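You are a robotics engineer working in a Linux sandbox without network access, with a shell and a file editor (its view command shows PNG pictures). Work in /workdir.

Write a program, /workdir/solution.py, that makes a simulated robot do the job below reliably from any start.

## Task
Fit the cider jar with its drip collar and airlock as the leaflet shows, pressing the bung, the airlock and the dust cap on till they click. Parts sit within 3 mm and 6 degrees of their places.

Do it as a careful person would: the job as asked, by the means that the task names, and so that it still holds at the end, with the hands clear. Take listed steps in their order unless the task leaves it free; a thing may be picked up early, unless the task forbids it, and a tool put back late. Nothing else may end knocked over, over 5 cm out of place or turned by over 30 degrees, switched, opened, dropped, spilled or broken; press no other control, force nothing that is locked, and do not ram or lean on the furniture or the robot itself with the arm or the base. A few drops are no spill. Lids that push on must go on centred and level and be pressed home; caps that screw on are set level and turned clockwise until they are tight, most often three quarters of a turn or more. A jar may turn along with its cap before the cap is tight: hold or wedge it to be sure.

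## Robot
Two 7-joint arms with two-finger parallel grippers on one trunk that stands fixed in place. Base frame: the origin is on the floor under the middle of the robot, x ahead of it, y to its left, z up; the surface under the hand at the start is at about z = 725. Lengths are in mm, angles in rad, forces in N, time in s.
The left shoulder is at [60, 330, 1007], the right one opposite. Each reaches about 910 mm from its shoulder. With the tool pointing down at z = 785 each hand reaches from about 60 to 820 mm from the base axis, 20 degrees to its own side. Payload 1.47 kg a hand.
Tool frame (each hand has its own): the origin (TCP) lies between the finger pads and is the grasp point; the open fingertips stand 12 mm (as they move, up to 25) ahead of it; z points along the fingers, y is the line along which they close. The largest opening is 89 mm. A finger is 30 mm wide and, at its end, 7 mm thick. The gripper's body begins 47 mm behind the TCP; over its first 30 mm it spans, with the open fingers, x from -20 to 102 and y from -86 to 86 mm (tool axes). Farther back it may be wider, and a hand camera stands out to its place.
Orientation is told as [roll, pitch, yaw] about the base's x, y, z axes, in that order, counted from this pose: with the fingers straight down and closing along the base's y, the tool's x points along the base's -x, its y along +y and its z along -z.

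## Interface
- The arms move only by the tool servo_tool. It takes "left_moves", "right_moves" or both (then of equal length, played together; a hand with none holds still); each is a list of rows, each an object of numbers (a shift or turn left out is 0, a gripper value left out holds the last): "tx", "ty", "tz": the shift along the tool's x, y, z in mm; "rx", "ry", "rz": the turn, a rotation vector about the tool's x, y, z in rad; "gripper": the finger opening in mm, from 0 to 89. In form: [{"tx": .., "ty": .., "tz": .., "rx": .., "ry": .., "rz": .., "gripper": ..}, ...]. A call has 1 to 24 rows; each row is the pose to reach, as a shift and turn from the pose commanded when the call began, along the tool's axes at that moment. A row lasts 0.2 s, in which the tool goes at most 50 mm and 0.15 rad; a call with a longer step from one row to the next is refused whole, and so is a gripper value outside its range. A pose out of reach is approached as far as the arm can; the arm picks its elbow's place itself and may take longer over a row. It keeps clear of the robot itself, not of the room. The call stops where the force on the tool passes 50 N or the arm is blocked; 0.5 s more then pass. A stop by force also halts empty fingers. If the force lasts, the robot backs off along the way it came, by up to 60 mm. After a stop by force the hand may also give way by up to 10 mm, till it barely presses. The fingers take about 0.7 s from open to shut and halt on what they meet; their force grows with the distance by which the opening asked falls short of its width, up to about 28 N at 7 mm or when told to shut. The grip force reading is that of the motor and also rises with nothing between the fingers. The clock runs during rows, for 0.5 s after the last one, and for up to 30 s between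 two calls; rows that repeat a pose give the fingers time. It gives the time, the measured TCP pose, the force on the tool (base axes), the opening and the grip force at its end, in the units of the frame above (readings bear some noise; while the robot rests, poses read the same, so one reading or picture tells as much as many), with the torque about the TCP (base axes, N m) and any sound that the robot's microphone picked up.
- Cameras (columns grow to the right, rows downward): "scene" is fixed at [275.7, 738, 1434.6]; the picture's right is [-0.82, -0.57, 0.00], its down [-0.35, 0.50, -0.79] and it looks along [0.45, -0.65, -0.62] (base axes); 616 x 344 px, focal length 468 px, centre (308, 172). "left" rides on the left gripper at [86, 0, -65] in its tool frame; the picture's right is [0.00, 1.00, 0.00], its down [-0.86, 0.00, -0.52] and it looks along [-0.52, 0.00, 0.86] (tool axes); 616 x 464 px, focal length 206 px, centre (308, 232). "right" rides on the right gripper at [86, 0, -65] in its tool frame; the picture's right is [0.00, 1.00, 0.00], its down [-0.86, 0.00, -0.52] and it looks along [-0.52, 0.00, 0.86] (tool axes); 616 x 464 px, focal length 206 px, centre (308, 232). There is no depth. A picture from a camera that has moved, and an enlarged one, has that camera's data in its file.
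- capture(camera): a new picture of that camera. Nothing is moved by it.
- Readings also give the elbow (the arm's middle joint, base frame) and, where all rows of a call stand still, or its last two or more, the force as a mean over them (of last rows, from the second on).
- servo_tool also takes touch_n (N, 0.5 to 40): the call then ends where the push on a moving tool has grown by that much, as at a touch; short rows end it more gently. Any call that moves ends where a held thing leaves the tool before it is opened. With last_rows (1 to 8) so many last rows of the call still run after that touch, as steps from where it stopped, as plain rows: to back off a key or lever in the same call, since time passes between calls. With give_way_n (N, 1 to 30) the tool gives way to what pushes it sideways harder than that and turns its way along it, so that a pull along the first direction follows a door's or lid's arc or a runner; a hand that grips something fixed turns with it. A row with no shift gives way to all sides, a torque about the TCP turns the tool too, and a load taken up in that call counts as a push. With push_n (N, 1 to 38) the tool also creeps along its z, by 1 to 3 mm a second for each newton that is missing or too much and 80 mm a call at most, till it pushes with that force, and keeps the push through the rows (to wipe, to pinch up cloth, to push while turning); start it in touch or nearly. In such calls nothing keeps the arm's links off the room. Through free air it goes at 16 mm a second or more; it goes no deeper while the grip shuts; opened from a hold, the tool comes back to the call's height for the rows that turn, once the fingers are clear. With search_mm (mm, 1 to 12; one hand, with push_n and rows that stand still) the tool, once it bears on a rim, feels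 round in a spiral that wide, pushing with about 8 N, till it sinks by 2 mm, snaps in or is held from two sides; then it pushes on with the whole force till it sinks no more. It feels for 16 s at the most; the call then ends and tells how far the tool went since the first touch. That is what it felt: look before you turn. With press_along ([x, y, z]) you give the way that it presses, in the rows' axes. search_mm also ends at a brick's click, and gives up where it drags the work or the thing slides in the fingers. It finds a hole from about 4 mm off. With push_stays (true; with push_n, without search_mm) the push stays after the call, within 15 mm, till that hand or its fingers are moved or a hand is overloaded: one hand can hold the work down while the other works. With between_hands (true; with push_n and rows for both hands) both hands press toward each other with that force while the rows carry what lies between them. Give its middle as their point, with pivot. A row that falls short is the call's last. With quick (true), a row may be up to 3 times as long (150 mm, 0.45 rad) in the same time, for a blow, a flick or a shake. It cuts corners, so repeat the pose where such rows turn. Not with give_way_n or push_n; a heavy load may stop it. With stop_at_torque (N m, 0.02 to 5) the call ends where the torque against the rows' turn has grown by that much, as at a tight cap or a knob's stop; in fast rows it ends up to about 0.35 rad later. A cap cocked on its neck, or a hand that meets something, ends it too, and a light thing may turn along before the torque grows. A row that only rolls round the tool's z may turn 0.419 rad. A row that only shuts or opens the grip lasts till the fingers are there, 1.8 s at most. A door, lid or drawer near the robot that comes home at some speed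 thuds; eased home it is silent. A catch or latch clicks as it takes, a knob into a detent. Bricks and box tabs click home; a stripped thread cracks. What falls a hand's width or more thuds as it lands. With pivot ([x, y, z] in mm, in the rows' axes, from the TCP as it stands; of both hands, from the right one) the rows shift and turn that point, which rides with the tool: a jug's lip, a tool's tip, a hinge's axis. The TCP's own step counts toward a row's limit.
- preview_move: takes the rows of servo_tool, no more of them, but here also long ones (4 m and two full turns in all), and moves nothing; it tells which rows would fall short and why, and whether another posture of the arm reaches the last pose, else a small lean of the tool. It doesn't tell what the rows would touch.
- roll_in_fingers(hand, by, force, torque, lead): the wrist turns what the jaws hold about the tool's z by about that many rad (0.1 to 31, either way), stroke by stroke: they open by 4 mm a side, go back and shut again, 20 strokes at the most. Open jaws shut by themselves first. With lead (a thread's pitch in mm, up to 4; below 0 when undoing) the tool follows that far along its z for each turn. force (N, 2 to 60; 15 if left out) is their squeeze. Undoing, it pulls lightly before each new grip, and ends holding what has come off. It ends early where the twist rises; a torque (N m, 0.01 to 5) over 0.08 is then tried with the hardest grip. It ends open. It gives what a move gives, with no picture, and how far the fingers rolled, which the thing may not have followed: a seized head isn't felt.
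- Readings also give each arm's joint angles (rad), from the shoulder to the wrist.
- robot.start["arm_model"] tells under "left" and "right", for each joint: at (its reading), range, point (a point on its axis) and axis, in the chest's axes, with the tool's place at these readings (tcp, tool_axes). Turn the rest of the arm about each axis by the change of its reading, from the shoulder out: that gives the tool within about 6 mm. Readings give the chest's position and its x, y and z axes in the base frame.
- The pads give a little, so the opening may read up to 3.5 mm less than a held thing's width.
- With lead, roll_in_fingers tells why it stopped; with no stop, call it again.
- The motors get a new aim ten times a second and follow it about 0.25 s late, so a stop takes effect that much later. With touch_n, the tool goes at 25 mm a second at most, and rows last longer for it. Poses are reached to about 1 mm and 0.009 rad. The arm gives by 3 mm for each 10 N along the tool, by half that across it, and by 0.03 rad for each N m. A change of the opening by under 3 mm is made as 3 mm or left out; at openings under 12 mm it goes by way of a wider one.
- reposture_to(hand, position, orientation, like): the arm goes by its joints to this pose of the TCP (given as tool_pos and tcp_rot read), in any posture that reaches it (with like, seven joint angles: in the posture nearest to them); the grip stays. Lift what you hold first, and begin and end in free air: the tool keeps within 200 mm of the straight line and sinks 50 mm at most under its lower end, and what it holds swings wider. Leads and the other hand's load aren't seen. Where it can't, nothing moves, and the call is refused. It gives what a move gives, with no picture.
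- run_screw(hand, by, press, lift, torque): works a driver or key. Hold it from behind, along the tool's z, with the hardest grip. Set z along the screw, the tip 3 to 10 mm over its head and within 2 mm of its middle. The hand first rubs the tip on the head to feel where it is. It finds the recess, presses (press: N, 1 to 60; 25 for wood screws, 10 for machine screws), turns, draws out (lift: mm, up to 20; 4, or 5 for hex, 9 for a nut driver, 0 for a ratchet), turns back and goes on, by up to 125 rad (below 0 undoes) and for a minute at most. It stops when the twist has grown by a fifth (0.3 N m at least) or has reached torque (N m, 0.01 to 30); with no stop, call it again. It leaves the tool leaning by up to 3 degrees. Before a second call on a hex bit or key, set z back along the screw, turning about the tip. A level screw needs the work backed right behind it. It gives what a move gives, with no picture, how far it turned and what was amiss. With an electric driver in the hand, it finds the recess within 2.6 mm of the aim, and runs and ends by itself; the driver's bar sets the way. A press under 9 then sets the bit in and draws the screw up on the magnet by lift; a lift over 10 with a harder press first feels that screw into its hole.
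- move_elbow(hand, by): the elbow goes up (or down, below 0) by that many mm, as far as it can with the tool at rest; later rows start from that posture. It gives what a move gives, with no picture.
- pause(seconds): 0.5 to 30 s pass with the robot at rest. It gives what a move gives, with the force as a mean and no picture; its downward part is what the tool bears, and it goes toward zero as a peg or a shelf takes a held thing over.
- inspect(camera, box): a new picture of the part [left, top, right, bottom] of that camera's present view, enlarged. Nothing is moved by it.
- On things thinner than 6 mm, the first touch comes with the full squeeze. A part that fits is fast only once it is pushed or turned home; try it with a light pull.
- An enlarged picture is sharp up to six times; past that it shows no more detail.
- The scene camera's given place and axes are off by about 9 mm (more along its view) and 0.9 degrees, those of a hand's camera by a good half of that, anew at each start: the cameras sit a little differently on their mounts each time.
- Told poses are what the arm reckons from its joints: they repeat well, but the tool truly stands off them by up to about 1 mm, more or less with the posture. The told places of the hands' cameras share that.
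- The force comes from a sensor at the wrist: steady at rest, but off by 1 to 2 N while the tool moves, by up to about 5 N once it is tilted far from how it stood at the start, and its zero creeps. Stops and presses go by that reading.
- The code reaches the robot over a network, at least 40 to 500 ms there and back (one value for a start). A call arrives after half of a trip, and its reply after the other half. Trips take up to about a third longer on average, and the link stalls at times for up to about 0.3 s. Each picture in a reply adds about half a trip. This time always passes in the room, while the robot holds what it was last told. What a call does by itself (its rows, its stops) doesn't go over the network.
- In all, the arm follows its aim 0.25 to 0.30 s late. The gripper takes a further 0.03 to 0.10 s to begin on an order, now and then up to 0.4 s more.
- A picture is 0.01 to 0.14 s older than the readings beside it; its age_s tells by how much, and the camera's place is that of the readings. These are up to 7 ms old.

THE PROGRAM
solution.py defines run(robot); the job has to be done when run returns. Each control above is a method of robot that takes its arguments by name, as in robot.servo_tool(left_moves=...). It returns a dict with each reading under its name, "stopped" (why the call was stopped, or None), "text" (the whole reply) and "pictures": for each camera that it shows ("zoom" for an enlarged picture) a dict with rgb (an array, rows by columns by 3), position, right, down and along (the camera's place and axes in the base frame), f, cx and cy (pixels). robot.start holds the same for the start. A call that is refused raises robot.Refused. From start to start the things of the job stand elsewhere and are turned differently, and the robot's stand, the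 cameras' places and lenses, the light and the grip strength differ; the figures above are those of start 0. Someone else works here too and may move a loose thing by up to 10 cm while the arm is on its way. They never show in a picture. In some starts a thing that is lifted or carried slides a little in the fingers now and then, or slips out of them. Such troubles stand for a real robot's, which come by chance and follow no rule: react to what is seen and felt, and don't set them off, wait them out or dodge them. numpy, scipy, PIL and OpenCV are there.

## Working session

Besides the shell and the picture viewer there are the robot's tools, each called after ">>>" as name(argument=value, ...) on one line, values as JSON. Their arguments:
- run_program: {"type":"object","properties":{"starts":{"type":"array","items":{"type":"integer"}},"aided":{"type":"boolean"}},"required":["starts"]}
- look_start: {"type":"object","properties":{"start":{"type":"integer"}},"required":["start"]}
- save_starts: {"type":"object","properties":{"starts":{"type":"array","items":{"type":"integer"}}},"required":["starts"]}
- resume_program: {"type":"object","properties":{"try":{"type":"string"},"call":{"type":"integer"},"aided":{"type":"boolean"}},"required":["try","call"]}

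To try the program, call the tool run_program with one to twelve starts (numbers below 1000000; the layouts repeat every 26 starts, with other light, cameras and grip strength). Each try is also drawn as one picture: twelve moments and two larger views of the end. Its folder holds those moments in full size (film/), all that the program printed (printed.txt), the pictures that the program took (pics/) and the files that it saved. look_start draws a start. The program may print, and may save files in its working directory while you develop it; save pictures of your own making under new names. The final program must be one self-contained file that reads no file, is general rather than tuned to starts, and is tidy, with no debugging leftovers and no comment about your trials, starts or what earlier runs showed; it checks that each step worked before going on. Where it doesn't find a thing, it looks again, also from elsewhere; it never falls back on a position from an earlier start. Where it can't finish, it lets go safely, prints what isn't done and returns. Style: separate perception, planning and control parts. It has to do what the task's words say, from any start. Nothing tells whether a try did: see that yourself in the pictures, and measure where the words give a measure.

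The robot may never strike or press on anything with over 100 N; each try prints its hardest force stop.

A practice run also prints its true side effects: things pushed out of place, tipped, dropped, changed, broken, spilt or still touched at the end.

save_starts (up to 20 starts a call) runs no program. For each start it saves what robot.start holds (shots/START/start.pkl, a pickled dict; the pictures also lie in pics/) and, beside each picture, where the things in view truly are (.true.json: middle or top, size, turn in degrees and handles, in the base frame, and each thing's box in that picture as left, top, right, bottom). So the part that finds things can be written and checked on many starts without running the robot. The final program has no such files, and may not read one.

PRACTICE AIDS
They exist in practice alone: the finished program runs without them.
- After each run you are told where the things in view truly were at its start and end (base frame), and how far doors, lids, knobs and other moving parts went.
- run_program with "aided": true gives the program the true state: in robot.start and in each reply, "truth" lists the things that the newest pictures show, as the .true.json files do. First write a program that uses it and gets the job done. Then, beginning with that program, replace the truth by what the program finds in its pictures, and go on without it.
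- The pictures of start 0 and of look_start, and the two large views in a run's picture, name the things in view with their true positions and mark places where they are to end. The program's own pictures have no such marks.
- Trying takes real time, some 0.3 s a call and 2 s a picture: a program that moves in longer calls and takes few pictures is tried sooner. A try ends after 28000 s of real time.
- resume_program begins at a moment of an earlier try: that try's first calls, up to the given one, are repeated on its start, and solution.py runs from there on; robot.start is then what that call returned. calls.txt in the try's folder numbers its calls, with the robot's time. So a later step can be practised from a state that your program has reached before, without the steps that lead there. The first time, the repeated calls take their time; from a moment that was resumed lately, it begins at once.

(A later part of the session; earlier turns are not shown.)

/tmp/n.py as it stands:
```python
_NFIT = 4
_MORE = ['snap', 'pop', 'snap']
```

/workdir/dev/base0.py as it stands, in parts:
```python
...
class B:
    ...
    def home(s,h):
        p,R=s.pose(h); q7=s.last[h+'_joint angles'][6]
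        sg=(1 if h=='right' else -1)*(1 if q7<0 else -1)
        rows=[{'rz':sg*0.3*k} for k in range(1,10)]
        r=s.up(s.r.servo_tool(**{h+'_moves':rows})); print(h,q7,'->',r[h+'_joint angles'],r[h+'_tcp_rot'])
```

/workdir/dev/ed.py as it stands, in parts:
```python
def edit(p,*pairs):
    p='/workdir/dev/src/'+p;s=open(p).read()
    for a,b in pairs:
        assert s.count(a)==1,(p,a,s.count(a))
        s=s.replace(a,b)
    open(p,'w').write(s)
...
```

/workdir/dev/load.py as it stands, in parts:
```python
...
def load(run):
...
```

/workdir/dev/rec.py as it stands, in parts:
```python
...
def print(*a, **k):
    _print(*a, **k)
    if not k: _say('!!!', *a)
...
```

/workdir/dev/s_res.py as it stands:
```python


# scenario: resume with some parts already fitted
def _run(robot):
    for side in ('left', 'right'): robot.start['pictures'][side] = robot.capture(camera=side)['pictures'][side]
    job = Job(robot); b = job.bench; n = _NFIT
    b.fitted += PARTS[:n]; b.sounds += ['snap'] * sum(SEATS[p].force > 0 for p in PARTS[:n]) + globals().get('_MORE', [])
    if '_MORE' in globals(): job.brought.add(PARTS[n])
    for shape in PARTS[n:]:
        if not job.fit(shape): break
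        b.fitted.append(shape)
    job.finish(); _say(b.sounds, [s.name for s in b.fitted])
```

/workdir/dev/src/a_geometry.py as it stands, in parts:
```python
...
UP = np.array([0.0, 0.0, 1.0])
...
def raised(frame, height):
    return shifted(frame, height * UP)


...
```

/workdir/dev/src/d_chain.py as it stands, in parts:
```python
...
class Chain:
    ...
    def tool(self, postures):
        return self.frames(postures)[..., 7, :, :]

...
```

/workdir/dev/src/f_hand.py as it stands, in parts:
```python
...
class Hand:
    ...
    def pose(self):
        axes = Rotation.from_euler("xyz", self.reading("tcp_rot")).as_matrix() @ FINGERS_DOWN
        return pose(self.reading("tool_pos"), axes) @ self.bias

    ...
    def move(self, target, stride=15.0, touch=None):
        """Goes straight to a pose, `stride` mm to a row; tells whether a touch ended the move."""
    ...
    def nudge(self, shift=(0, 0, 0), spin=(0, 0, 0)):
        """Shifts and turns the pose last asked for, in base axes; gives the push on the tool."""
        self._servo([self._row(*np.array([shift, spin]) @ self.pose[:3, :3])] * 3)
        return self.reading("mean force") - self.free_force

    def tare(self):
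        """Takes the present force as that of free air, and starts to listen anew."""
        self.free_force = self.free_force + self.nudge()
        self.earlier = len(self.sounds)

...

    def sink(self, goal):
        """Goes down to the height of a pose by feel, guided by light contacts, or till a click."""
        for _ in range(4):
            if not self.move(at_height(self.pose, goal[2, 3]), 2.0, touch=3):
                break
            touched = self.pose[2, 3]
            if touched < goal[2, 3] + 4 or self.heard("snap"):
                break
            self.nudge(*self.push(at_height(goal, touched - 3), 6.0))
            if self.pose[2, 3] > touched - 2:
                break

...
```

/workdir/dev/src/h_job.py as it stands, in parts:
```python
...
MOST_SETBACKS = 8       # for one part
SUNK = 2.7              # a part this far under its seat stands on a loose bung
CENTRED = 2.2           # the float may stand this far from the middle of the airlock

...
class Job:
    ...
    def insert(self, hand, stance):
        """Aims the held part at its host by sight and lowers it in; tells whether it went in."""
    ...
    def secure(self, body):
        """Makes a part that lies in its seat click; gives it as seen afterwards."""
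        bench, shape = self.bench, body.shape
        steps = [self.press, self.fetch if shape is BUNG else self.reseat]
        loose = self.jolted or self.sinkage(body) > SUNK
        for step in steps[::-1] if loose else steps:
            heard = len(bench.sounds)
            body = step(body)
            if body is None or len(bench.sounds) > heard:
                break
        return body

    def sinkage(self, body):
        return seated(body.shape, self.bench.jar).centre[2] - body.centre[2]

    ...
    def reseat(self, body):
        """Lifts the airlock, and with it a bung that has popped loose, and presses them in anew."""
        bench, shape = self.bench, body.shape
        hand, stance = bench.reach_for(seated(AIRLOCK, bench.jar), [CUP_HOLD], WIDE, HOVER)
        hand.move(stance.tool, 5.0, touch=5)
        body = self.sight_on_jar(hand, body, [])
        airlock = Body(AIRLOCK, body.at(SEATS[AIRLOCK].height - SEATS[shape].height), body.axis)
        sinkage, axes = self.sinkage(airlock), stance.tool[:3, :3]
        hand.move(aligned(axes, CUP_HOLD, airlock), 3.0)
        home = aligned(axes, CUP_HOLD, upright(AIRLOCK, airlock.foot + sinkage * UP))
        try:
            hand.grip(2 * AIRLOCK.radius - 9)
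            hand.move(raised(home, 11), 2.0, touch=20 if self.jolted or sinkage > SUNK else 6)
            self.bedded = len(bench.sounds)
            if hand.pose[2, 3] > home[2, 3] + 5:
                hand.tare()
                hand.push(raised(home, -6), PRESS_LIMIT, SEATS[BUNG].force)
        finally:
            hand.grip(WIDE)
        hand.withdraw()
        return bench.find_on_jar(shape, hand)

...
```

```bash
cd /workdir; cut -c1-150 runs/063*/trace.txt | sed -n '/recognise_jar/,$p'; grep -E "(recognise_on_jar|fit_freely) (airlock|dust cap)" runs/0[345]*/trace.txt | grep -E "ERR \[.* -(2\.[5-9]|3\.)[0-9 ]*\]" | cut -c1-200
```

```text
 40     recognise_jar cider jar [529.62 352.27 807.5 ] [0. 0. 1.] sup 0.68 n 340 ev 78  ERR [0.62 0.27 0.5 ] 1.7s
 40 find_on_jar dust cap t=442 real 92
 41       grip left 70.0 -> 69.7 0.0
 43     recognise_on_jar dust cap [529.73 352.94 957.42] [0. 0. 1.] sup 0.81 n 175 ev 63  ERR [0.73 0.94 1.42] 0.3s
 43 reseat dust cap t=448 real 101
 46       grip right 70.0 -> 70.4 0.1
 58     fit_freely dust cap [529.18 351.38 955.67] [-0.  0.  1.] sup 0.87 n 154 ev 65  ERR [ 0.18 -0.62 -0.33] 0.3s
 60       grip right 28.0 -> 36.7 27.7
 62       grip right 70.0 -> 69.7 0.1
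 63 find_on_jar dust cap right t=485 real 156
 64     recognise_on_jar dust cap [528.38 349.75 955.7 ] [-0.  0.  1.] sup 0.84 n 141 ev 55  ERR [-0.62 -1.25 -0.3 ] 0.2s
 64 press dust cap t=485 real 158
 65       grip right 70.0 -> 69.7 0.1
 67     fit_freely dust cap [528.62 349.85 955.99] [-0.  0.  1.] sup 0.85 n 154 ev 62  ERR [-0.38 -1.15 -0.01] 0.3s
 68       grip right 0.0 -> 0.0 22.6
 71       nudge [0. 0. 0.]  at [515.74 335.92 989.79] F [1.78 0.61 3.7 ]
 72     <<  stopped in row 8 (right hand): the force on the tool changed
 73       nudge [-0.13 -0.19 -1.5 ] [-0.8 -1.7 -2.6] at [515.74 335.72 983.59] F [-0.14  0.3   2.09]
 74       nudge [-0.16 -0.12 -1.5 ] [ 0.3 -0.9  1.3] at [515.65 335.72 983.39] F [-0.39  0.31  3.94]
 75       nudge [-0.21 -0.12 -1.5 ] [-1.7 -3.5  1.8] at [515.64 335.92 983.29] F [-0.3   0.61  4.88]
 76       nudge [-0.19 -0.05 -1.5 ] [-2.  -3.  -1.3] at [515.64 336.02 983.19] F [-0.46 -0.28  5.81]
 77       nudge [-0.23 -0.25 -1.5 ] [-1.5 -4.2 -0.9] at [515.54 335.72 983.19] F [1.15 2.2  7.04]
 78       nudge [ 0.2   0.41 -0.6 ] [-1.2 -1.5 -1.3] at [515.64 336.02 983.09] F [-0.3  -0.42  8.3 ]
 79       nudge [-0.12 -0.17 -0.6 ] [-2.4 -2.4 -0.6] at [515.44 335.91 983.3 ] F [0.53 1.78 7.89]
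 80       nudge [ 0.07  0.32 -0.6 ] [4.8 0.6 2.3] at [515.54 336.02 983.09] F [-0.92 -0.6   8.95]
 81       nudge [-0.25 -0.21 -0.6 ] [ 2.3 -4.6  0.5] at [515.55 335.82 983.09] F [ 0.19 -0.35  9.61]
 82       nudge [-0.01 -0.15 -0.6 ] [-2.8 -2.6  1.1] at [515.64 335.92 983.19] F [0.88 0.11 9.73]
 83       nudge [ 0.14 -0.05 -0.6 ] [-0.9  1.3 -0.7] at [515.84 336.12 983.19] F [-0.55 -1.54 10.76]
 84       nudge [-0.17 -0.41 -0.6 ] [-2.1  1.3 -0.7] at [515.64 335.82 983.09] F [ 0.21  0.5  10.27]
 85       nudge [-0.    0.04 -0.6 ] [ 1.1 -1.1 -1.8] at [515.44 335.72 983.09] F [ 0.32  1.29 10.96]
 86       nudge [ 0.02  0.21 -0.6 ] [ 1.5 -2.   1.8] at [515.34 335.92 982.99] F [ 0.14  0.2  11.78]
 87       nudge [-0.02 -0.03 -0.6 ] [ 2.1 -3.   2.6] at [515.54 335.72 983.09] F [ 0.15  0.88 11.89]
 88       nudge [-0.02  0.12 -0.6 ] [ 1.8 -1.2 -1. ] at [515.65 335.82 982.99] F [ 0.5  -0.38 12.68]
 89       nudge [ 0.06 -0.16 -0.6 ] [-4.6  0.2 -1.1] at [515.54 335.72 982.99] F [ 0.44  0.3  12.66]
 90       nudge [ 0.05 -0.01 -0.6 ] [-0.7 -2.8 -1. ] at [515.54 335.82 982.99] F [-0.06  0.09 13.4 ]
 91       nudge [-0.14 -0.17 -1.5 ] [-0.4 -1.4  0.7] at [515.54 335.72 982.89] F [-0.14  0.16 14.7 ]
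 92       nudge [-0.16 -0.15 -1.5 ] [-0.6 -4.1  1.1] at [515.54 335.82 982.99] F [-0.1  -0.02 15.79]
 93       nudge [-0.15 -0.19 -1.5 ] [-0.4 -0.7 -0.4] at [515.44 335.62 982.89] F [ 0.71  0.69 17.14]
 94       nudge [ 0.03 -0.03 -1.5 ] [-1.3 -3.6 -0.1] at [515.54 335.82 982.79] F [-0.52 -0.53 18.2 ]
 95       nudge [-0.24 -0.3  -1.5 ] [-1.9 -3.7 -0.3] at [515.54 335.82 982.89] F [ 0.67  0.34 19.62]
 96       nudge [ 0.02 -0.11 -1.5 ] [-0.2 -0.3  1.1] at [515.44 335.82 982.89] F [ 0.59  0.16 20.43]
 97       nudge [ 0.   -0.15 -1.5 ] [-1.5 -1.1  1.1] at [515.45 335.62 982.79] F [ 0.45  0.71 21.63]
 98       nudge [-0.03 -0.03 -1.5 ] [-1.2 -4.   1.2] at [515.44 335.92 982.89] F [ 0.49 -0.12 22.9 ]
 99       nudge [-0.02 -0.21 -1.5 ] [ 2.5 -0.5 -1.1] at [515.44 335.72 982.79] F [-0.02  0.46 24.12]
100       nudge [-0.13 -0.08 -1.5 ] [ 0.5 -3.4  0. ] at [515.44 335.52 982.79] F [ 1.62  2.09 24.95]
101       nudge [ 0.23  0.27 -1.5 ] [ 0.3 -4.3 -1. ] at [515.44 335.32 982.79] F [ 0.02  0.21 26.03]
102       nudge [-0.12 -0.14 -1.5 ] [ 0.3 -4.5 -1.3] at [515.35 335.32 982.79] F [ 0.88  1.07 27.57]
103       nudge [ 0.07  0.05 -1.5 ] [-0.6 -5.   2. ] at [515.44 335.32 982.89] F [ 1.1   0.77 28.96]
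104     <<  stopped in row 3 (right hand): the arm was blocked; the comm
104 !!! dust cap: stopped in row 3 (right hand): the arm was blocked; the commanded pose is now the measured one
104 back_off t=546 real 289
105 look_round t=549 real 294
122       grip right 70.0 -> 70.0 0.0
135     recognise_jar cider jar [529.62 351.39 807.5 ] [0. 0. 1.] sup 0.72 n 266 ev 71  ERR [0.62 0.39 0.5 ] 1.9s
135 find_on_jar dust cap t=597 real 381
136       grip left 70.0 -> 69.7 0.0
138     recognise_on_jar dust cap [529.32 351.98 957.22] [0.01 0.   1.  ] sup 0.83 n 175 ev 66  ERR [0.32 0.98 1.22] 0.3s
138 finish t=603 real 390
140 ['snap', 'snap', 'snap', 'pop', 'snap'] ['drip collar', 'bung', 'airlock', 'float', 'dust cap']
runs/037_start65/trace.txt:217     fit_freely dust cap [530.52 352.98 957.53] [-0.   -0.01  1.  ] sup 0.79 n 176 ev 60  ERR [ 1.52  0.98 -3.47] 0.3s
runs/037_start65/trace.txt:239     recognise_on_jar dust cap [530.9  352.97 956.32] [-0. -0.  1.] sup 0.80 n 176 ev 62  ERR [ 1.9  -0.03 -3.68] 0.4s
runs/039_start58/trace.txt:154     recognise_on_jar airlock [504.48 208.96 918.8 ] [0.   0.01 1.  ] sup 0.83 n 229 ev 87  ERR [ 2.48  0.96 -3.2 ] 0.3s
runs/039_start58/trace.txt:227     fit_freely dust cap [504.78 209.36 958.29] [-0. -0.  1.] sup 0.80 n 175 ev 61  ERR [ 1.78  0.36 -2.71] 0.3s
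runs/039_start58/trace.txt:245     recognise_on_jar dust cap [504.57 209.06 957.11] [-0.01  0.    1.  ] sup 0.79 n 175 ev 60  ERR [ 2.57  1.06 -2.89] 0.3s
runs/040_start65/trace.txt:309     recognise_on_jar airlock [530.55 353.84 918.55] [0. 0. 1.] sup 0.84 n 247 ev 96  ERR [ 1.55  0.84 -3.45] 0.3s
runs/040_start65/trace.txt:703     fit_freely dust cap [529.19 354.24 957.71] [-0.01 -0.    1.  ] sup 0.80 n 175 ev 61  ERR [ 0.19  1.24 -3.29] 0.3s
runs/040_start65/trace.txt:726     recognise_on_jar dust cap [530.01 353.89 956.65] [ 0. -0.  1.] sup 0.79 n 175 ev 60  ERR [ 1.01  0.89 -3.35] 0.3s
runs/041_start58/trace.txt:293     recognise_on_jar airlock [504.58 208.89 919.02] [0.   0.01 1.  ] sup 0.84 n 246 ev 96  ERR [ 2.58  0.89 -2.98] 0.6s
runs/041_start58/trace.txt:642     fit_freely dust cap [504.6  209.23 958.11] [-0. -0.  1.] sup 0.79 n 175 ev 59  ERR [ 1.6   0.23 -2.89] 0.4s
runs/041_start58/trace.txt:661     recognise_on_jar dust cap [504.55 208.85 957.01] [-0.01  0.    1.  ] sup 0.80 n 175 ev 61  ERR [ 2.55  0.85 -2.99] 0.3s
```

```bash
cd /workdir; cat > /tmp/q.py <<'EOF'
import pickle,sys
L=pickle.load(open(sys.argv[1]+'/calls.pkl','rb'))
for i in map(int,sys.argv[2:]):
    n,kw,r=L[i]
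    print(i,n,{k:(v[-1] if isinstance(v,list) else v) for k,v in kw.items()})
    print('   ',{k:v for k,v in r.items() if k.startswith('right') and 'joint' not in k or k in('heard','stopped')})
    print('   ',{t['name']:(t['centre'],t.get('tilt')) for t in r.get('truth',[])})
EOF
python3 /tmp/q.py runs/063_start1053 59 60 61 62;  python3 /tmp/q.py runs/062_start1053 73 74 75 76 77
```

```text
59 servo_tool {'right_moves': {'tx': -8.667644526449408, 'ty': -0.4507719707260094, 'tz': -0.24948652024613693, 'rx': -0.0005074491814327564, 'ry': 0.0009736586421448111, 'rz': -0.004288727769187674}}
    {'stopped': None, 'right_tool_pos': [523.2, 342.1, 927.1], 'right_tcp_rot': [-2.11, 1.571, 2.012], 'right_contact_force': [1.9, 0.8, 4.4], 'right_mean force': [1.91, 0.86, 4.34], 'right_wrist_torque': [-0.57, 0.4, 0.13], 'right_gripper_width': 70.4, 'right_grip_force': 0.1, 'right_elbow': [227.1, -91.2, 1066.0]}
    {'cider jar': ([529.0, 352.0, 807.0], 0), 'drip collar': ([530.0, 352.0, 871.0], 0), 'float': ([530.0, 352.0, 929.0], 0), 'bung': ([529.0, 352.0, 889.0], 0), 'airlock': ([529.0, 352.0, 918.0], 0), 'dust cap': ([529.0, 352.0, 956.0], 0), 'leaflet': ([943.0, 400.0, 858.0], 0)}
60 servo_tool {'right_moves': {'gripper': 28.0}}
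    {'stopped': None, 'right_tool_pos': [522.8, 342.3, 927.5], 'right_tcp_rot': [1.538, 1.569, -0.619], 'right_contact_force': [1.4, 0.6, 5.9], 'right_mean force': [1.47, 0.74, 4.87], 'right_wrist_torque': [-0.55, 0.38, 0.15], 'right_gripper_width': 36.7, 'right_grip_force': 27.7, 'right_elbow': [227.1, -91.2, 1066.0]}
    {'cider jar': ([530.0, 352.0, 807.0], 0), 'drip collar': ([530.0, 352.0, 871.0], 0), 'float': ([530.0, 352.0, 929.0], 0), 'bung': ([530.0, 352.0, 889.0], 0), 'airlock': ([530.0, 352.0, 918.0], 0), 'dust cap': ([530.0, 352.0, 956.0], 0), 'leaflet': ([943.0, 400.0, 858.0], 0)}
61 servo_tool {'right_moves': {'tx': 14.562948210810305, 'ty': 0.2264113705363684, 'tz': -0.21309628223411892, 'rx': -0.004690183462330814, 'ry': 0.0008555237210881081, 'rz': 0.0015893973881192867}, 'touch_n': 20}
    {'stopped': None, 'right_tool_pos': [522.3, 341.2, 928.0], 'right_tcp_rot': [0.133, 1.557, -2.025], 'right_contact_force': [3.3, 4.5, -7.6], 'right_mean force': [3.25, 4.62, -7.5], 'right_wrist_torque': [-0.26, 0.24, 0.15], 'right_gripper_width': 36.4, 'right_grip_force': 27.4, 'right_elbow': [226.9, -91.9, 1072.0]}
    {'cider jar': ([529.0, 351.0, 807.0], 0), 'drip collar': ([529.0, 351.0, 871.0], 0), 'float': ([530.0, 351.0, 929.0], 0), 'bung': ([529.0, 351.0, 889.0], 0), 'airlock': ([529.0, 352.0, 918.0], 0), 'dust cap': ([529.0, 352.0, 956.0], 0), 'leaflet': ([943.0, 400.0, 858.0], 0)}
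62 servo_tool {'right_moves': {'gripper': 70.0}}
    {'stopped': None, 'right_tool_pos': [522.3, 341.2, 928.0], 'right_tcp_rot': [0.127, 1.559, -2.03], 'right_contact_force': [2.0, 0.9, 4.1], 'right_mean force': [1.94, 0.82, 3.91], 'right_wrist_torque': [-0.53, 0.38, 0.13], 'right_gripper_width': 69.7, 'right_grip_force': 0.1, 'right_elbow': [227.0, -92.0, 1070.9]}
    {'cider jar': ([529.0, 351.0, 807.0], 0), 'drip collar': ([529.0, 351.0, 871.0], 0), 'float': ([530.0, 351.0, 929.0], 0), 'bung': ([529.0, 351.0, 889.0], 0), 'airlock': ([529.0, 351.0, 918.0], 0), 'dust cap': ([529.0, 351.0, 956.0], 0), 'leaflet': ([943.0, 400.0, 858.0], 0)}
73 servo_tool {'right_moves': {'gripper': 28.0}}
    {'stopped': None, 'right_tool_pos': [522.4, 341.9, 925.8], 'right_tcp_rot': [2.341, 1.566, 0.18], 'right_contact_force': [0.0, -0.8, 4.1], 'right_mean force': [1.71, 0.83, 4.16], 'right_wrist_torque': [-0.55, 0.42, 0.14], 'right_gripper_width': 36.7, 'right_grip_force': 22.7, 'right_elbow': [227.1, -90.0, 1063.9]}
    {'cider jar': ([529.0, 352.0, 807.0], 0), 'drip collar': ([530.0, 352.0, 871.0], 0), 'float': ([530.0, 352.0, 929.0], 0), 'bung': ([530.0, 352.0, 889.0], 0), 'airlock': ([530.0, 352.0, 918.0], 0), 'dust cap': ([530.0, 352.0, 956.0], 0), 'leaflet': ([943.0, 400.0, 858.0], 0)}
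74 servo_tool {'right_moves': {'tx': 1.4999148677190588, 'ty': 0.0086131909689654, 'tz': 0.0019446768499524706, 'rx': 0.0, 'ry': 0.0, 'rz': 0.0}}
    {'stopped': None, 'right_tool_pos': [522.4, 341.9, 925.9], 'right_tcp_rot': [2.239, 1.567, 0.079], 'right_contact_force': [-0.2, -0.4, 0.3], 'right_mean force': [-0.19, -0.34, 1.15], 'right_wrist_torque': [-0.49, 0.38, 0.15], 'right_gripper_width': 36.7, 'right_grip_force': 22.6, 'right_elbow': [227.1, -90.1, 1065.0]}
    {'cider jar': ([529.0, 352.0, 807.0], 0), 'drip collar': ([530.0, 352.0, 871.0], 0), 'float': ([530.0, 352.0, 929.0], 0), 'bung': ([530.0, 352.0, 889.0], 0), 'airlock': ([530.0, 352.0, 918.0], 0), 'dust cap': ([530.0, 353.0, 956.0], 0), 'leaflet': ([943.0, 400.0, 858.0], 0)}
75 servo_tool {'right_moves': {'tx': 1.499919795438012, 'ty': 0.007924761299414426, 'tz': 0.000460747064902209, 'rx': 0.0, 'ry': 0.0, 'rz': 0.0}}
    {'stopped': None, 'right_tool_pos': [522.4, 341.9, 925.9], 'right_tcp_rot': [2.134, 1.567, -0.028], 'right_contact_force': [-0.5, 0.0, -2.1], 'right_mean force': [-0.37, -0.03, -1.76], 'right_wrist_torque': [-0.47, 0.37, 0.11], 'right_gripper_width': 36.7, 'right_grip_force': 22.2, 'right_elbow': [227.1, -90.1, 1065.0]}
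    {'cider jar': ([529.0, 352.0, 807.0], 0), 'drip collar': ([530.0, 352.0, 871.0], 0), 'float': ([530.0, 352.0, 929.0], 0), 'bung': ([530.0, 352.0, 889.0], 0), 'airlock': ([530.0, 352.0, 918.0], 0), 'dust cap': ([530.0, 353.0, 956.0], 0), 'leaflet': ([943.0, 400.0, 858.0], 0)}
76 servo_tool {'right_moves': {'tx': 1.4999179513307737, 'ty': 0.008271793335717072, 'tz': -2.5871168784410666e-05, 'rx': 0.0, 'ry': 0.0, 'rz': 0.0}}
    {'stopped': None, 'right_tool_pos': [522.4, 341.9, 925.9], 'right_tcp_rot': [1.98, 1.567, -0.183], 'right_contact_force': [2.0, 2.7, -6.2], 'right_mean force': [1.89, 2.66, -6.1], 'right_wrist_torque': [-0.46, 0.35, 0.08], 'right_gripper_width': 36.7, 'right_grip_force': 22.3, 'right_elbow': [226.0, -90.0, 1065.0]}
    {'cider jar': ([529.0, 352.0, 807.0], 0), 'drip collar': ([530.0, 352.0, 871.0], 0), 'float': ([530.0, 352.0, 929.0], 0), 'bung': ([530.0, 352.0, 889.0], 0), 'airlock': ([530.0, 352.0, 918.0], 0), 'dust cap': ([530.0, 352.0, 956.0], 0), 'leaflet': ([943.0, 400.0, 858.0], 0)}
77 servo_tool {'right_moves': {'tx': 1.4999153484819718, 'ty': 0.008684137841332856, 'tz': -0.0007989207237881257, 'rx': 0.0, 'ry': 0.0, 'rz': 0.0}}
    {'stopped': None, 'right_tool_pos': [522.8, 342.2, 930.4], 'right_tcp_rot': [2.416, 1.566, 0.253], 'right_contact_force': [1.5, 0.5, 3.6], 'right_mean force': [1.32, 0.68, 3.01], 'right_wrist_torque': [-0.57, 0.41, 0.11], 'right_gripper_width': 36.7, 'right_grip_force': 22.8, 'right_elbow': [226.2, -90.9, 1068.0], 'heard': 'pop'}
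    {'cider jar': ([530.0, 352.0, 807.0], 0), 'drip collar': ([530.0, 352.0, 871.0], 0), 'float': ([531.0, 352.0, 933.0], 0), 'bung': ([530.0, 353.0, 893.0], 0), 'airlock': ([530.0, 353.0, 923.0], 0), 'dust cap': ([530.0, 353.0, 961.0], 0), 'leaflet': ([943.0, 400.0, 858.0], 0)}
```

```bash
cd /workdir; cat > /tmp/e1.py <<'EOF'
import sys; sys.path.insert(0,'/workdir/dev')
from ed import *
edit('h_job.py',
('''SUNK = 2.7              # a part this far under its seat stands on a loose bung
''',''),
('''        loose = self.jolted or self.sinkage(body) > SUNK
        for step in steps[::-1] if loose else steps:''','''        for step in steps[::-1] if self.jolted else steps:'''),
('''        sinkage, axes = self.sinkage(airlock), stance.tool[:3, :3]
''','''        axes = stance.tool[:3, :3]
'''),
('airlock.foot + sinkage * UP','airlock.foot + self.sinkage(airlock) * UP'),
('''            hand.move(raised(home, 11), 2.0, touch=20 if self.jolted or sinkage > SUNK else 6)
            self.bedded = len(bench.sounds)
            if hand.pose[2, 3] > home[2, 3] + 5:
                hand.tare()
''','''            came_up = hand.pull(raised(home, 6), 20.0 if self.jolted else 6.0)
            self.bedded = len(bench.sounds)
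            if came_up:
                hand.move(raised(home, 7), 2.0)
                hand.tare()
'''))
edit('f_hand.py',('''    def sink(self, goal):''','''    def pull(self, goal, limit):
        """Pulls up in steps that give way sideways, to the height of a pose unless that takes more
        than some force; tells whether it got there."""
        self.tare()
        asked, force = self.pose[:3, 3], np.zeros(3)
        for _ in range(30):
            step = 0.22 * force * (1, 1, 0) + 1.5 * UP
            asked, force = asked + step, self.nudge(step)
            if self.pose[2, 3] > goal[2, 3]:
                return True
            if -force[2] > limit:
                break
        self.nudge(self.pose[:3, 3] - asked)
        return False

    def sink(self, goal):'''))
EOF
python3 /tmp/e1.py; dev/build.sh dev/rec.py dev/s_res.py /tmp/n.py
```

```text
built
```

>>> resume_program(try="056_start1053", call=241, aided=true)

```text
start 1053: the program ran to its end; ended at 689 s after 197 calls; force stops 1, the hardest at 50 N; side effects: none; picture: runs/064_start1053/film.png
truly, at the start (base frame, mm): cider jar middle [529.0, 352.0, 807.0], turned 45.0 degrees; drip collar middle [705.0, 281.0, 733.0], turned -113.0 degrees; float middle [761.0, 29.0, 745.0], turned -105.0 degrees; bung middle [620.0, 166.0, 742.0], turned -69.0 degrees; airlock middle [679.0, 130.0, 743.0], turned -90.0 degrees; dust cap middle [524.0, -317.0, 732.0], turned -77.0 degrees; airlock holder middle [690.0, -90.0, 739.0], turned -90.0 degrees
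truly, at the end (base frame, mm): cider jar middle [529.0, 352.0, 807.0], turned 45.0 degrees; drip collar middle [530.0, 352.0, 871.0], turned -100.0 degrees; float middle [530.0, 352.0, 932.0], turned -82.0 degrees; bung middle [529.0, 352.0, 892.0], turned -47.0 degrees; airlock middle [529.0, 352.0, 922.0], turned 167.0 degrees; dust cap middle [529.0, 352.0, 960.0], turned -20.0 degrees
dust cap: stopped in row 1 (right hand): the force on the tool passed its limit at 50 N (the readings are from after the stop); the commanded pose is now the measured one
```

```bash
cd /workdir; cut -c1-150 runs/064*/trace.txt | sed -n '/recognise_jar/,$p'
```

```text
 40     recognise_jar cider jar [529.78 352.34 807.5 ] [0. 0. 1.] sup 0.70 n 354 ev 89  ERR [0.78 0.34 0.5 ] 1.9s
 40 find_on_jar dust cap t=442 real 107
 41       grip left 70.0 -> 69.4 0.0
 43     recognise_on_jar dust cap [529.68 352.9  957.25] [ 0.01 -0.    1.  ] sup 0.80 n 175 ev 62  ERR [0.68 0.9  1.25] 0.3s
 43 reseat dust cap t=448 real 117
 46       grip right 70.0 -> 70.0 0.1
 58     fit_freely dust cap [529.04 351.29 955.49] [-0.01 -0.    1.  ] sup 0.88 n 154 ev 66  ERR [ 0.04 -0.71 -0.51] 0.3s
 60       grip right 28.0 -> 36.4 22.5
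 61       nudge [0. 0. 0.]  at [522.65 341.26 926.07] F [1.42 1.06 4.4 ]
 62       nudge [0.  0.  1.5]  at [522.65 341.26 926.08] F [ 0.45  0.39 -1.79]
 63       nudge [0.1  0.09 1.5 ]  at [522.65 341.36 926.08] F [ 0.78  0.66 -6.59]
 64       nudge [0.17 0.15 1.5 ]  at [522.65 341.36 926.08] F [  0.9    0.82 -11.18]
 65     << pop 
 65       nudge [0.2  0.18 1.5 ]  at [523.66 342.17 941.36] F [-0.58 -1.11 -3.38]
 67       nudge [0. 0. 0.]  at [522.35 341.66 930.88] F [2.11 0.86 2.36]
 68       nudge [-0.13 -0.19 -1.5 ] [0.8 2.1 1.8] at [522.26 341.56 930.78] F [-0.12 -0.08  0.81]
 69       nudge [-0.15 -0.2  -1.5 ] [-0.4  2.2  1.8] at [522.15 341.56 930.68] F [-0.27 -0.25  1.72]
 70       nudge [-0.19 -0.24 -1.5 ] [2.  2.3 1.8] at [522.16 341.16 930.58] F [-0.71 -0.68  3.64]
 71       nudge [-0.28 -0.33 -1.5 ] [-3.9 -3.   0.7] at [522.05 341.36 930.58] F [-0.21 -0.27  4.41]
 72       nudge [-0.17 -0.24 -1.5 ] [ 2.7 -1.9  1.2] at [522.05 341.16 930.57] F [-0.77  0.03  6.13]
 73       nudge [-0.3  -0.18 -1.5 ] [ 1.5 -4.2  0.6] at [522.26 340.96 930.47] F [1.36 0.87 6.51]
 74       nudge [ 0.17  0.01 -1.5 ] [-2.1 -2.6 -0.5] at [522.16 340.96 930.37] F [0.72 0.06 8.32]
 75       nudge [ 0.03 -0.17 -1.5 ] [-2.7 -2.7 -0.1] at [522.15 340.76 930.37] F [0.76 1.15 9.21]
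 76       nudge [ 0.04  0.07 -1.5 ] [ 2.1 -4.  -1.6] at [522.26 341.06 930.38] F [ 0.5   0.13 10.55]
 77       nudge [-0.02 -0.16 -1.5 ] [-1.5 -0.1  0.1] at [522.26 340.96 930.38] F [ 0.    0.39 11.45]
 78       nudge [-0.13 -0.1  -1.5 ] [-1.5 -2.  -1.4] at [522.26 340.86 930.37] F [-0.46 -0.17 13.28]
 79       nudge [-0.23 -0.22 -1.5 ] [-2.1 -3.3 -1.5] at [522.15 340.96 930.27] F [-0.56 -0.07 14.06]
 80       nudge [-0.25 -0.2  -1.5 ] [ 3.9 -2.3 -0.8] at [521.86 340.96 930.28] F [ 0.89  1.37 15.53]
 81       nudge [ 0.07  0.12 -1.5 ] [-1.6 -3.5  3.4] at [522.16 341.06 930.28] F [-0.35 -0.73 16.62]
 82       nudge [-0.2  -0.35 -1.5 ] [-0.3 -0.7  1.5] at [522.06 340.86 930.17] F [ 0.75  0.3  18.1 ]
 83     << snap 
 83       nudge [ 0.11 -0.01 -0.6 ] [ 0.9 -4.   0.1] at [522.46 341.26 929.47] F [ 0.96  0.73 18.83]
 84     <<  stopped in row 1 (right hand): the force on the tool passed 
 84 !!! dust cap: stopped in row 1 (right hand): the force on the tool passed its limit at 50 N (the readings are from after the stop); the commanded 
 84 back_off t=513 real 247
 85     << pop 
 85 look_round t=515 real 249
103       grip right 70.0 -> 69.7 0.1
116     recognise_jar cider jar [529.57 352.42 807.5 ] [0. 0. 1.] sup 0.69 n 351 ev 84  ERR [0.57 0.42 0.5 ] 1.0s
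116 find_on_jar dust cap t=563 real 323
117       grip left 70.0 -> 69.4 0.2
119     recognise_on_jar dust cap [529.74 352.55 961.77] [0.01 0.   1.  ] sup 0.84 n 175 ev 68  ERR [0.74 0.55 0.77] 0.3s
119 reseat dust cap t=568 real 330
122       grip right 70.0 -> 69.7 0.1
134     fit_freely dust cap [529.26 351.28 960.42] [-0.  0.  1.] sup 0.90 n 154 ev 69  ERR [ 0.26 -0.72 -0.58] 0.2s
136       grip right 28.0 -> 36.7 22.0
137       nudge [0. 0. 0.]  at [522.52 340.87 931.15] F [-3.22 -0.42 -2.22]
138       nudge [0.  0.  1.5]  at [522.52 340.97 931.15] F [-1.22 -1.43 -0.65]
139       nudge [-0.27 -0.31  1.5 ]  at [522.52 340.97 931.15] F [ 1.03  0.38 -3.35]
140     << pop 
140       nudge [0.23 0.08 1.5 ]  at [522.52 341.17 935.55] F [ 1.7  -0.66 -1.65]
141       nudge [ 0.37 -0.15  1.5 ]  at [523.42 340.87 937.05] F [ 1.26 -0.68 -0.72]
143       nudge [0. 0. 0.]  at [523.42 340.87 936.85] F [ 1.57 -0.7  -0.85]
144       nudge [-0.13 -0.19 -1.5 ] [-0.4  0.3  0.7] at [523.22 340.87 935.75] F [-0.13 -0.12  0.09]
145       nudge [-0.16 -0.21 -1.5 ] [-2.2  0.4  0.7] at [522.52 340.57 934.75] F [ 0.08  0.11 -0.22]
146       nudge [-0.11 -0.16 -1.5 ] [-0.4  0.4  0.7] at [522.62 340.57 932.55] F [0.21 0.5  0.28]
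147       nudge [-0.08 -0.08 -1.5 ] [-1.   0.4  0.7] at [522.72 340.57 932.45] F [0.08 0.15 1.83]
148       nudge [-0.11 -0.15 -1.5 ] [-0.4  0.4  0.6] at [522.72 340.57 932.35] F [-0.03 -0.3   4.15]
149       nudge [-0.13 -0.25 -1.5 ] [-1.6 -2.   0.5] at [522.73 340.68 932.35] F [-0.36 -0.77  5.85]
150       nudge [-0.21 -0.35 -1.5 ] [-1.6 -3.2  0.5] at [522.62 340.18 932.25] F [0.79 1.78 6.51]
151       nudge [ 0.05  0.21 -1.5 ] [ 3.8 -4.5 -1.6] at [522.63 340.58 932.25] F [-0.65 -0.5   8.45]
152       nudge [-0.27 -0.3  -1.5 ] [-2.2 -3.8  0.4] at [522.62 340.68 932.35] F [0.82 0.75 8.72]
153       nudge [ 0.05 -0.02 -1.5 ] [ 4.4 -2.   0.5] at [522.52 340.67 932.25] F [ 0.56  0.27 10.36]
154       nudge [-0.   -0.13 -1.5 ] [0.1 0.4 0.6] at [522.52 340.48 932.25] F [ 0.34  0.93 11.02]
155       nudge [-0.05  0.02 -1.5 ] [-1.  -2.   0.4] at [522.42 340.38 932.15] F [ 0.02  0.55 12.75]
156       nudge [-0.12 -0.06 -1.5 ] [-0.4 -3.8  0.3] at [522.43 340.48 932.15] F [-0.09 -0.8  13.81]
157       nudge [-0.15 -0.36 -1.5 ] [-1.1 -3.8  0.9] at [522.62 340.48 932.15] F [-0.15  0.   15.31]
158       nudge [-0.16 -0.19 -1.5 ] [-0.4 -4.7 -1.2] at [522.42 340.28 932.15] F [ 1.24  1.7  16.46]
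159       nudge [ 0.14  0.19 -1.5 ] [-0.4 -3.6 -0.6] at [522.52 340.48 932.15] F [-0.51 -0.43 17.76]
160       nudge [-0.24 -0.28 -1.5 ] [-0.4 -2.8 -1.1] at [522.22 340.38 931.94] F [ 0.28  0.12 19.09]
161       nudge [ 0.01 -0.05 -0.6 ] [-0.4 -5.5 -0.8] at [522.32 340.77 932.15] F [ 1.23  1.27 18.84]
162       nudge [ 0.22  0.21 -0.6 ] [0.7 0.4 0.6] at [522.22 340.77 932.15] F [ 0.61  0.42 19.78]
163       nudge [ 0.08  0.02 -0.6 ] [0.8 0.4 0.6] at [522.22 340.77 932.15] F [ 0.62  0.46 19.81]
164       nudge [ 0.09  0.03 -0.6 ] [1.4 0.4 0.6] at [522.22 340.77 932.05] F [ 0.34 -0.02 20.7 ]
165     << snap 
165       nudge [ 0.02 -0.08 -0.6 ] [-1.   0.4  0.6] at [522.22 340.67 930.95] F [ 0.39  1.45 20.73]
166       grip right 70.0 -> 69.7 0.1
167 find_on_jar dust cap right t=643 real 477
168     recognise_on_jar dust cap [529.39 350.96 960.07] [-0. -0.  1.] sup 0.92 n 175 ev 82  ERR [-0.61 -1.04 -0.93] 0.2s
168 press dust cap t=643 real 479
169       grip right 70.0 -> 69.7 0.0
172     fit_freely dust cap [529.14 350.93 960.23] [-0.01  0.    1.  ] sup 0.82 n 175 ev 64  ERR [-0.86 -1.07 -0.77] 0.2s
173       grip right 0.0 -> 0.0 17.9
176       nudge [0. 0. 0.]  at [517.35 336.1  994.8 ] F [ 0.3  -0.22  0.55]
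177     <<  stopped in row 7 (right hand): the force on the tool changed
178       nudge [-0.13 -0.19 -1.5 ] [-0.4 -1.4 -3. ] at [517.35 336.   988.3 ] F [-0.24 -0.17  2.67]
179       nudge [-0.18 -0.22 -1.5 ] [-0.5 -3.7 -1.9] at [516.85 335.69 988.3 ] F [0.47 0.46 3.49]
180       nudge [-0.02 -0.08 -1.5 ] [ 0.2 -0.4  0.3] at [516.96 335.79 988.2 ] F [-0.15 -0.22  4.35]
181       nudge [-0.16 -0.23 -1.5 ] [-1.1 -0.5  0.1] at [516.56 335.9  987.9 ] F [0.18 0.1  5.55]
182       nudge [-0.09 -0.16 -1.5 ] [-0.2 -3.  -0.2] at [516.56 335.9  987.69] F [-0.18 -0.08  6.58]
183       nudge [-0.17 -0.2  -1.5 ] [-0.3 -4.5 -0. ] at [516.46 335.9  987.7 ] F [0.33 0.46 7.32]
184       nudge [ 0.02  0.03 -0.6 ] [-0.1 -2.7  0.3] at [516.46 335.8  987.69] F [0.26 0.39 8.  ]
185       nudge [ 0.01  0.01 -0.6 ] [-0.2 -4.   0.6] at [516.45 336.   987.7 ] F [0.32 0.26 8.83]
186       nudge [ 0.02 -0.02 -0.6 ] [-0.2 -0.7 -2. ] at [516.35 336.   987.7 ] F [0.68 0.26 8.9 ]
187       nudge [ 0.1  -0.02 -0.6 ] [-0.2 -0.7 -2. ] at [516.46 335.89 987.6 ] F [0.44 0.64 9.64]
188       nudge [ 0.05  0.07 -0.6 ] [-4.2  0.7  2.6] at [516.36 336.   987.6 ] F [-0.04  0.3   9.84]
189       nudge [-0.06 -0.01 -0.6 ] [ 1.9 -1.9  1.2] at [516.56 336.   987.2 ] F [-0.42  0.08 10.46]
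190     << snap 
190       nudge [-0.14 -0.06 -0.6 ] [ 1.9 -2.2  0.9] at [517.06 336.09 986.7 ] F [ 0.73  0.78 10.01]
191       nudge [ 0.46  1.18 14.2 ] [ 3.1 25.   3. ] at [517.06 336.39 989.6 ] F [-0.14  0.05  0.35]
193       grip right 70.0 -> 70.0 0.0
193 find_on_jar dust cap right t=681 real 537
194     recognise_on_jar dust cap [529.11 350.91 959.3 ] [-0.01  0.    1.  ] sup 0.80 n 175 ev 62  ERR [ 0.11 -1.09 -0.7 ] 0.4s
194 finish t=681 real 538
197 ['snap', 'snap', 'snap', 'pop', 'snap', 'pop', 'snap', 'pop', 'pop', 'snap', 'snap'] ['drip collar', 'bung', 'airlock', 'float', 'dust cap']
```

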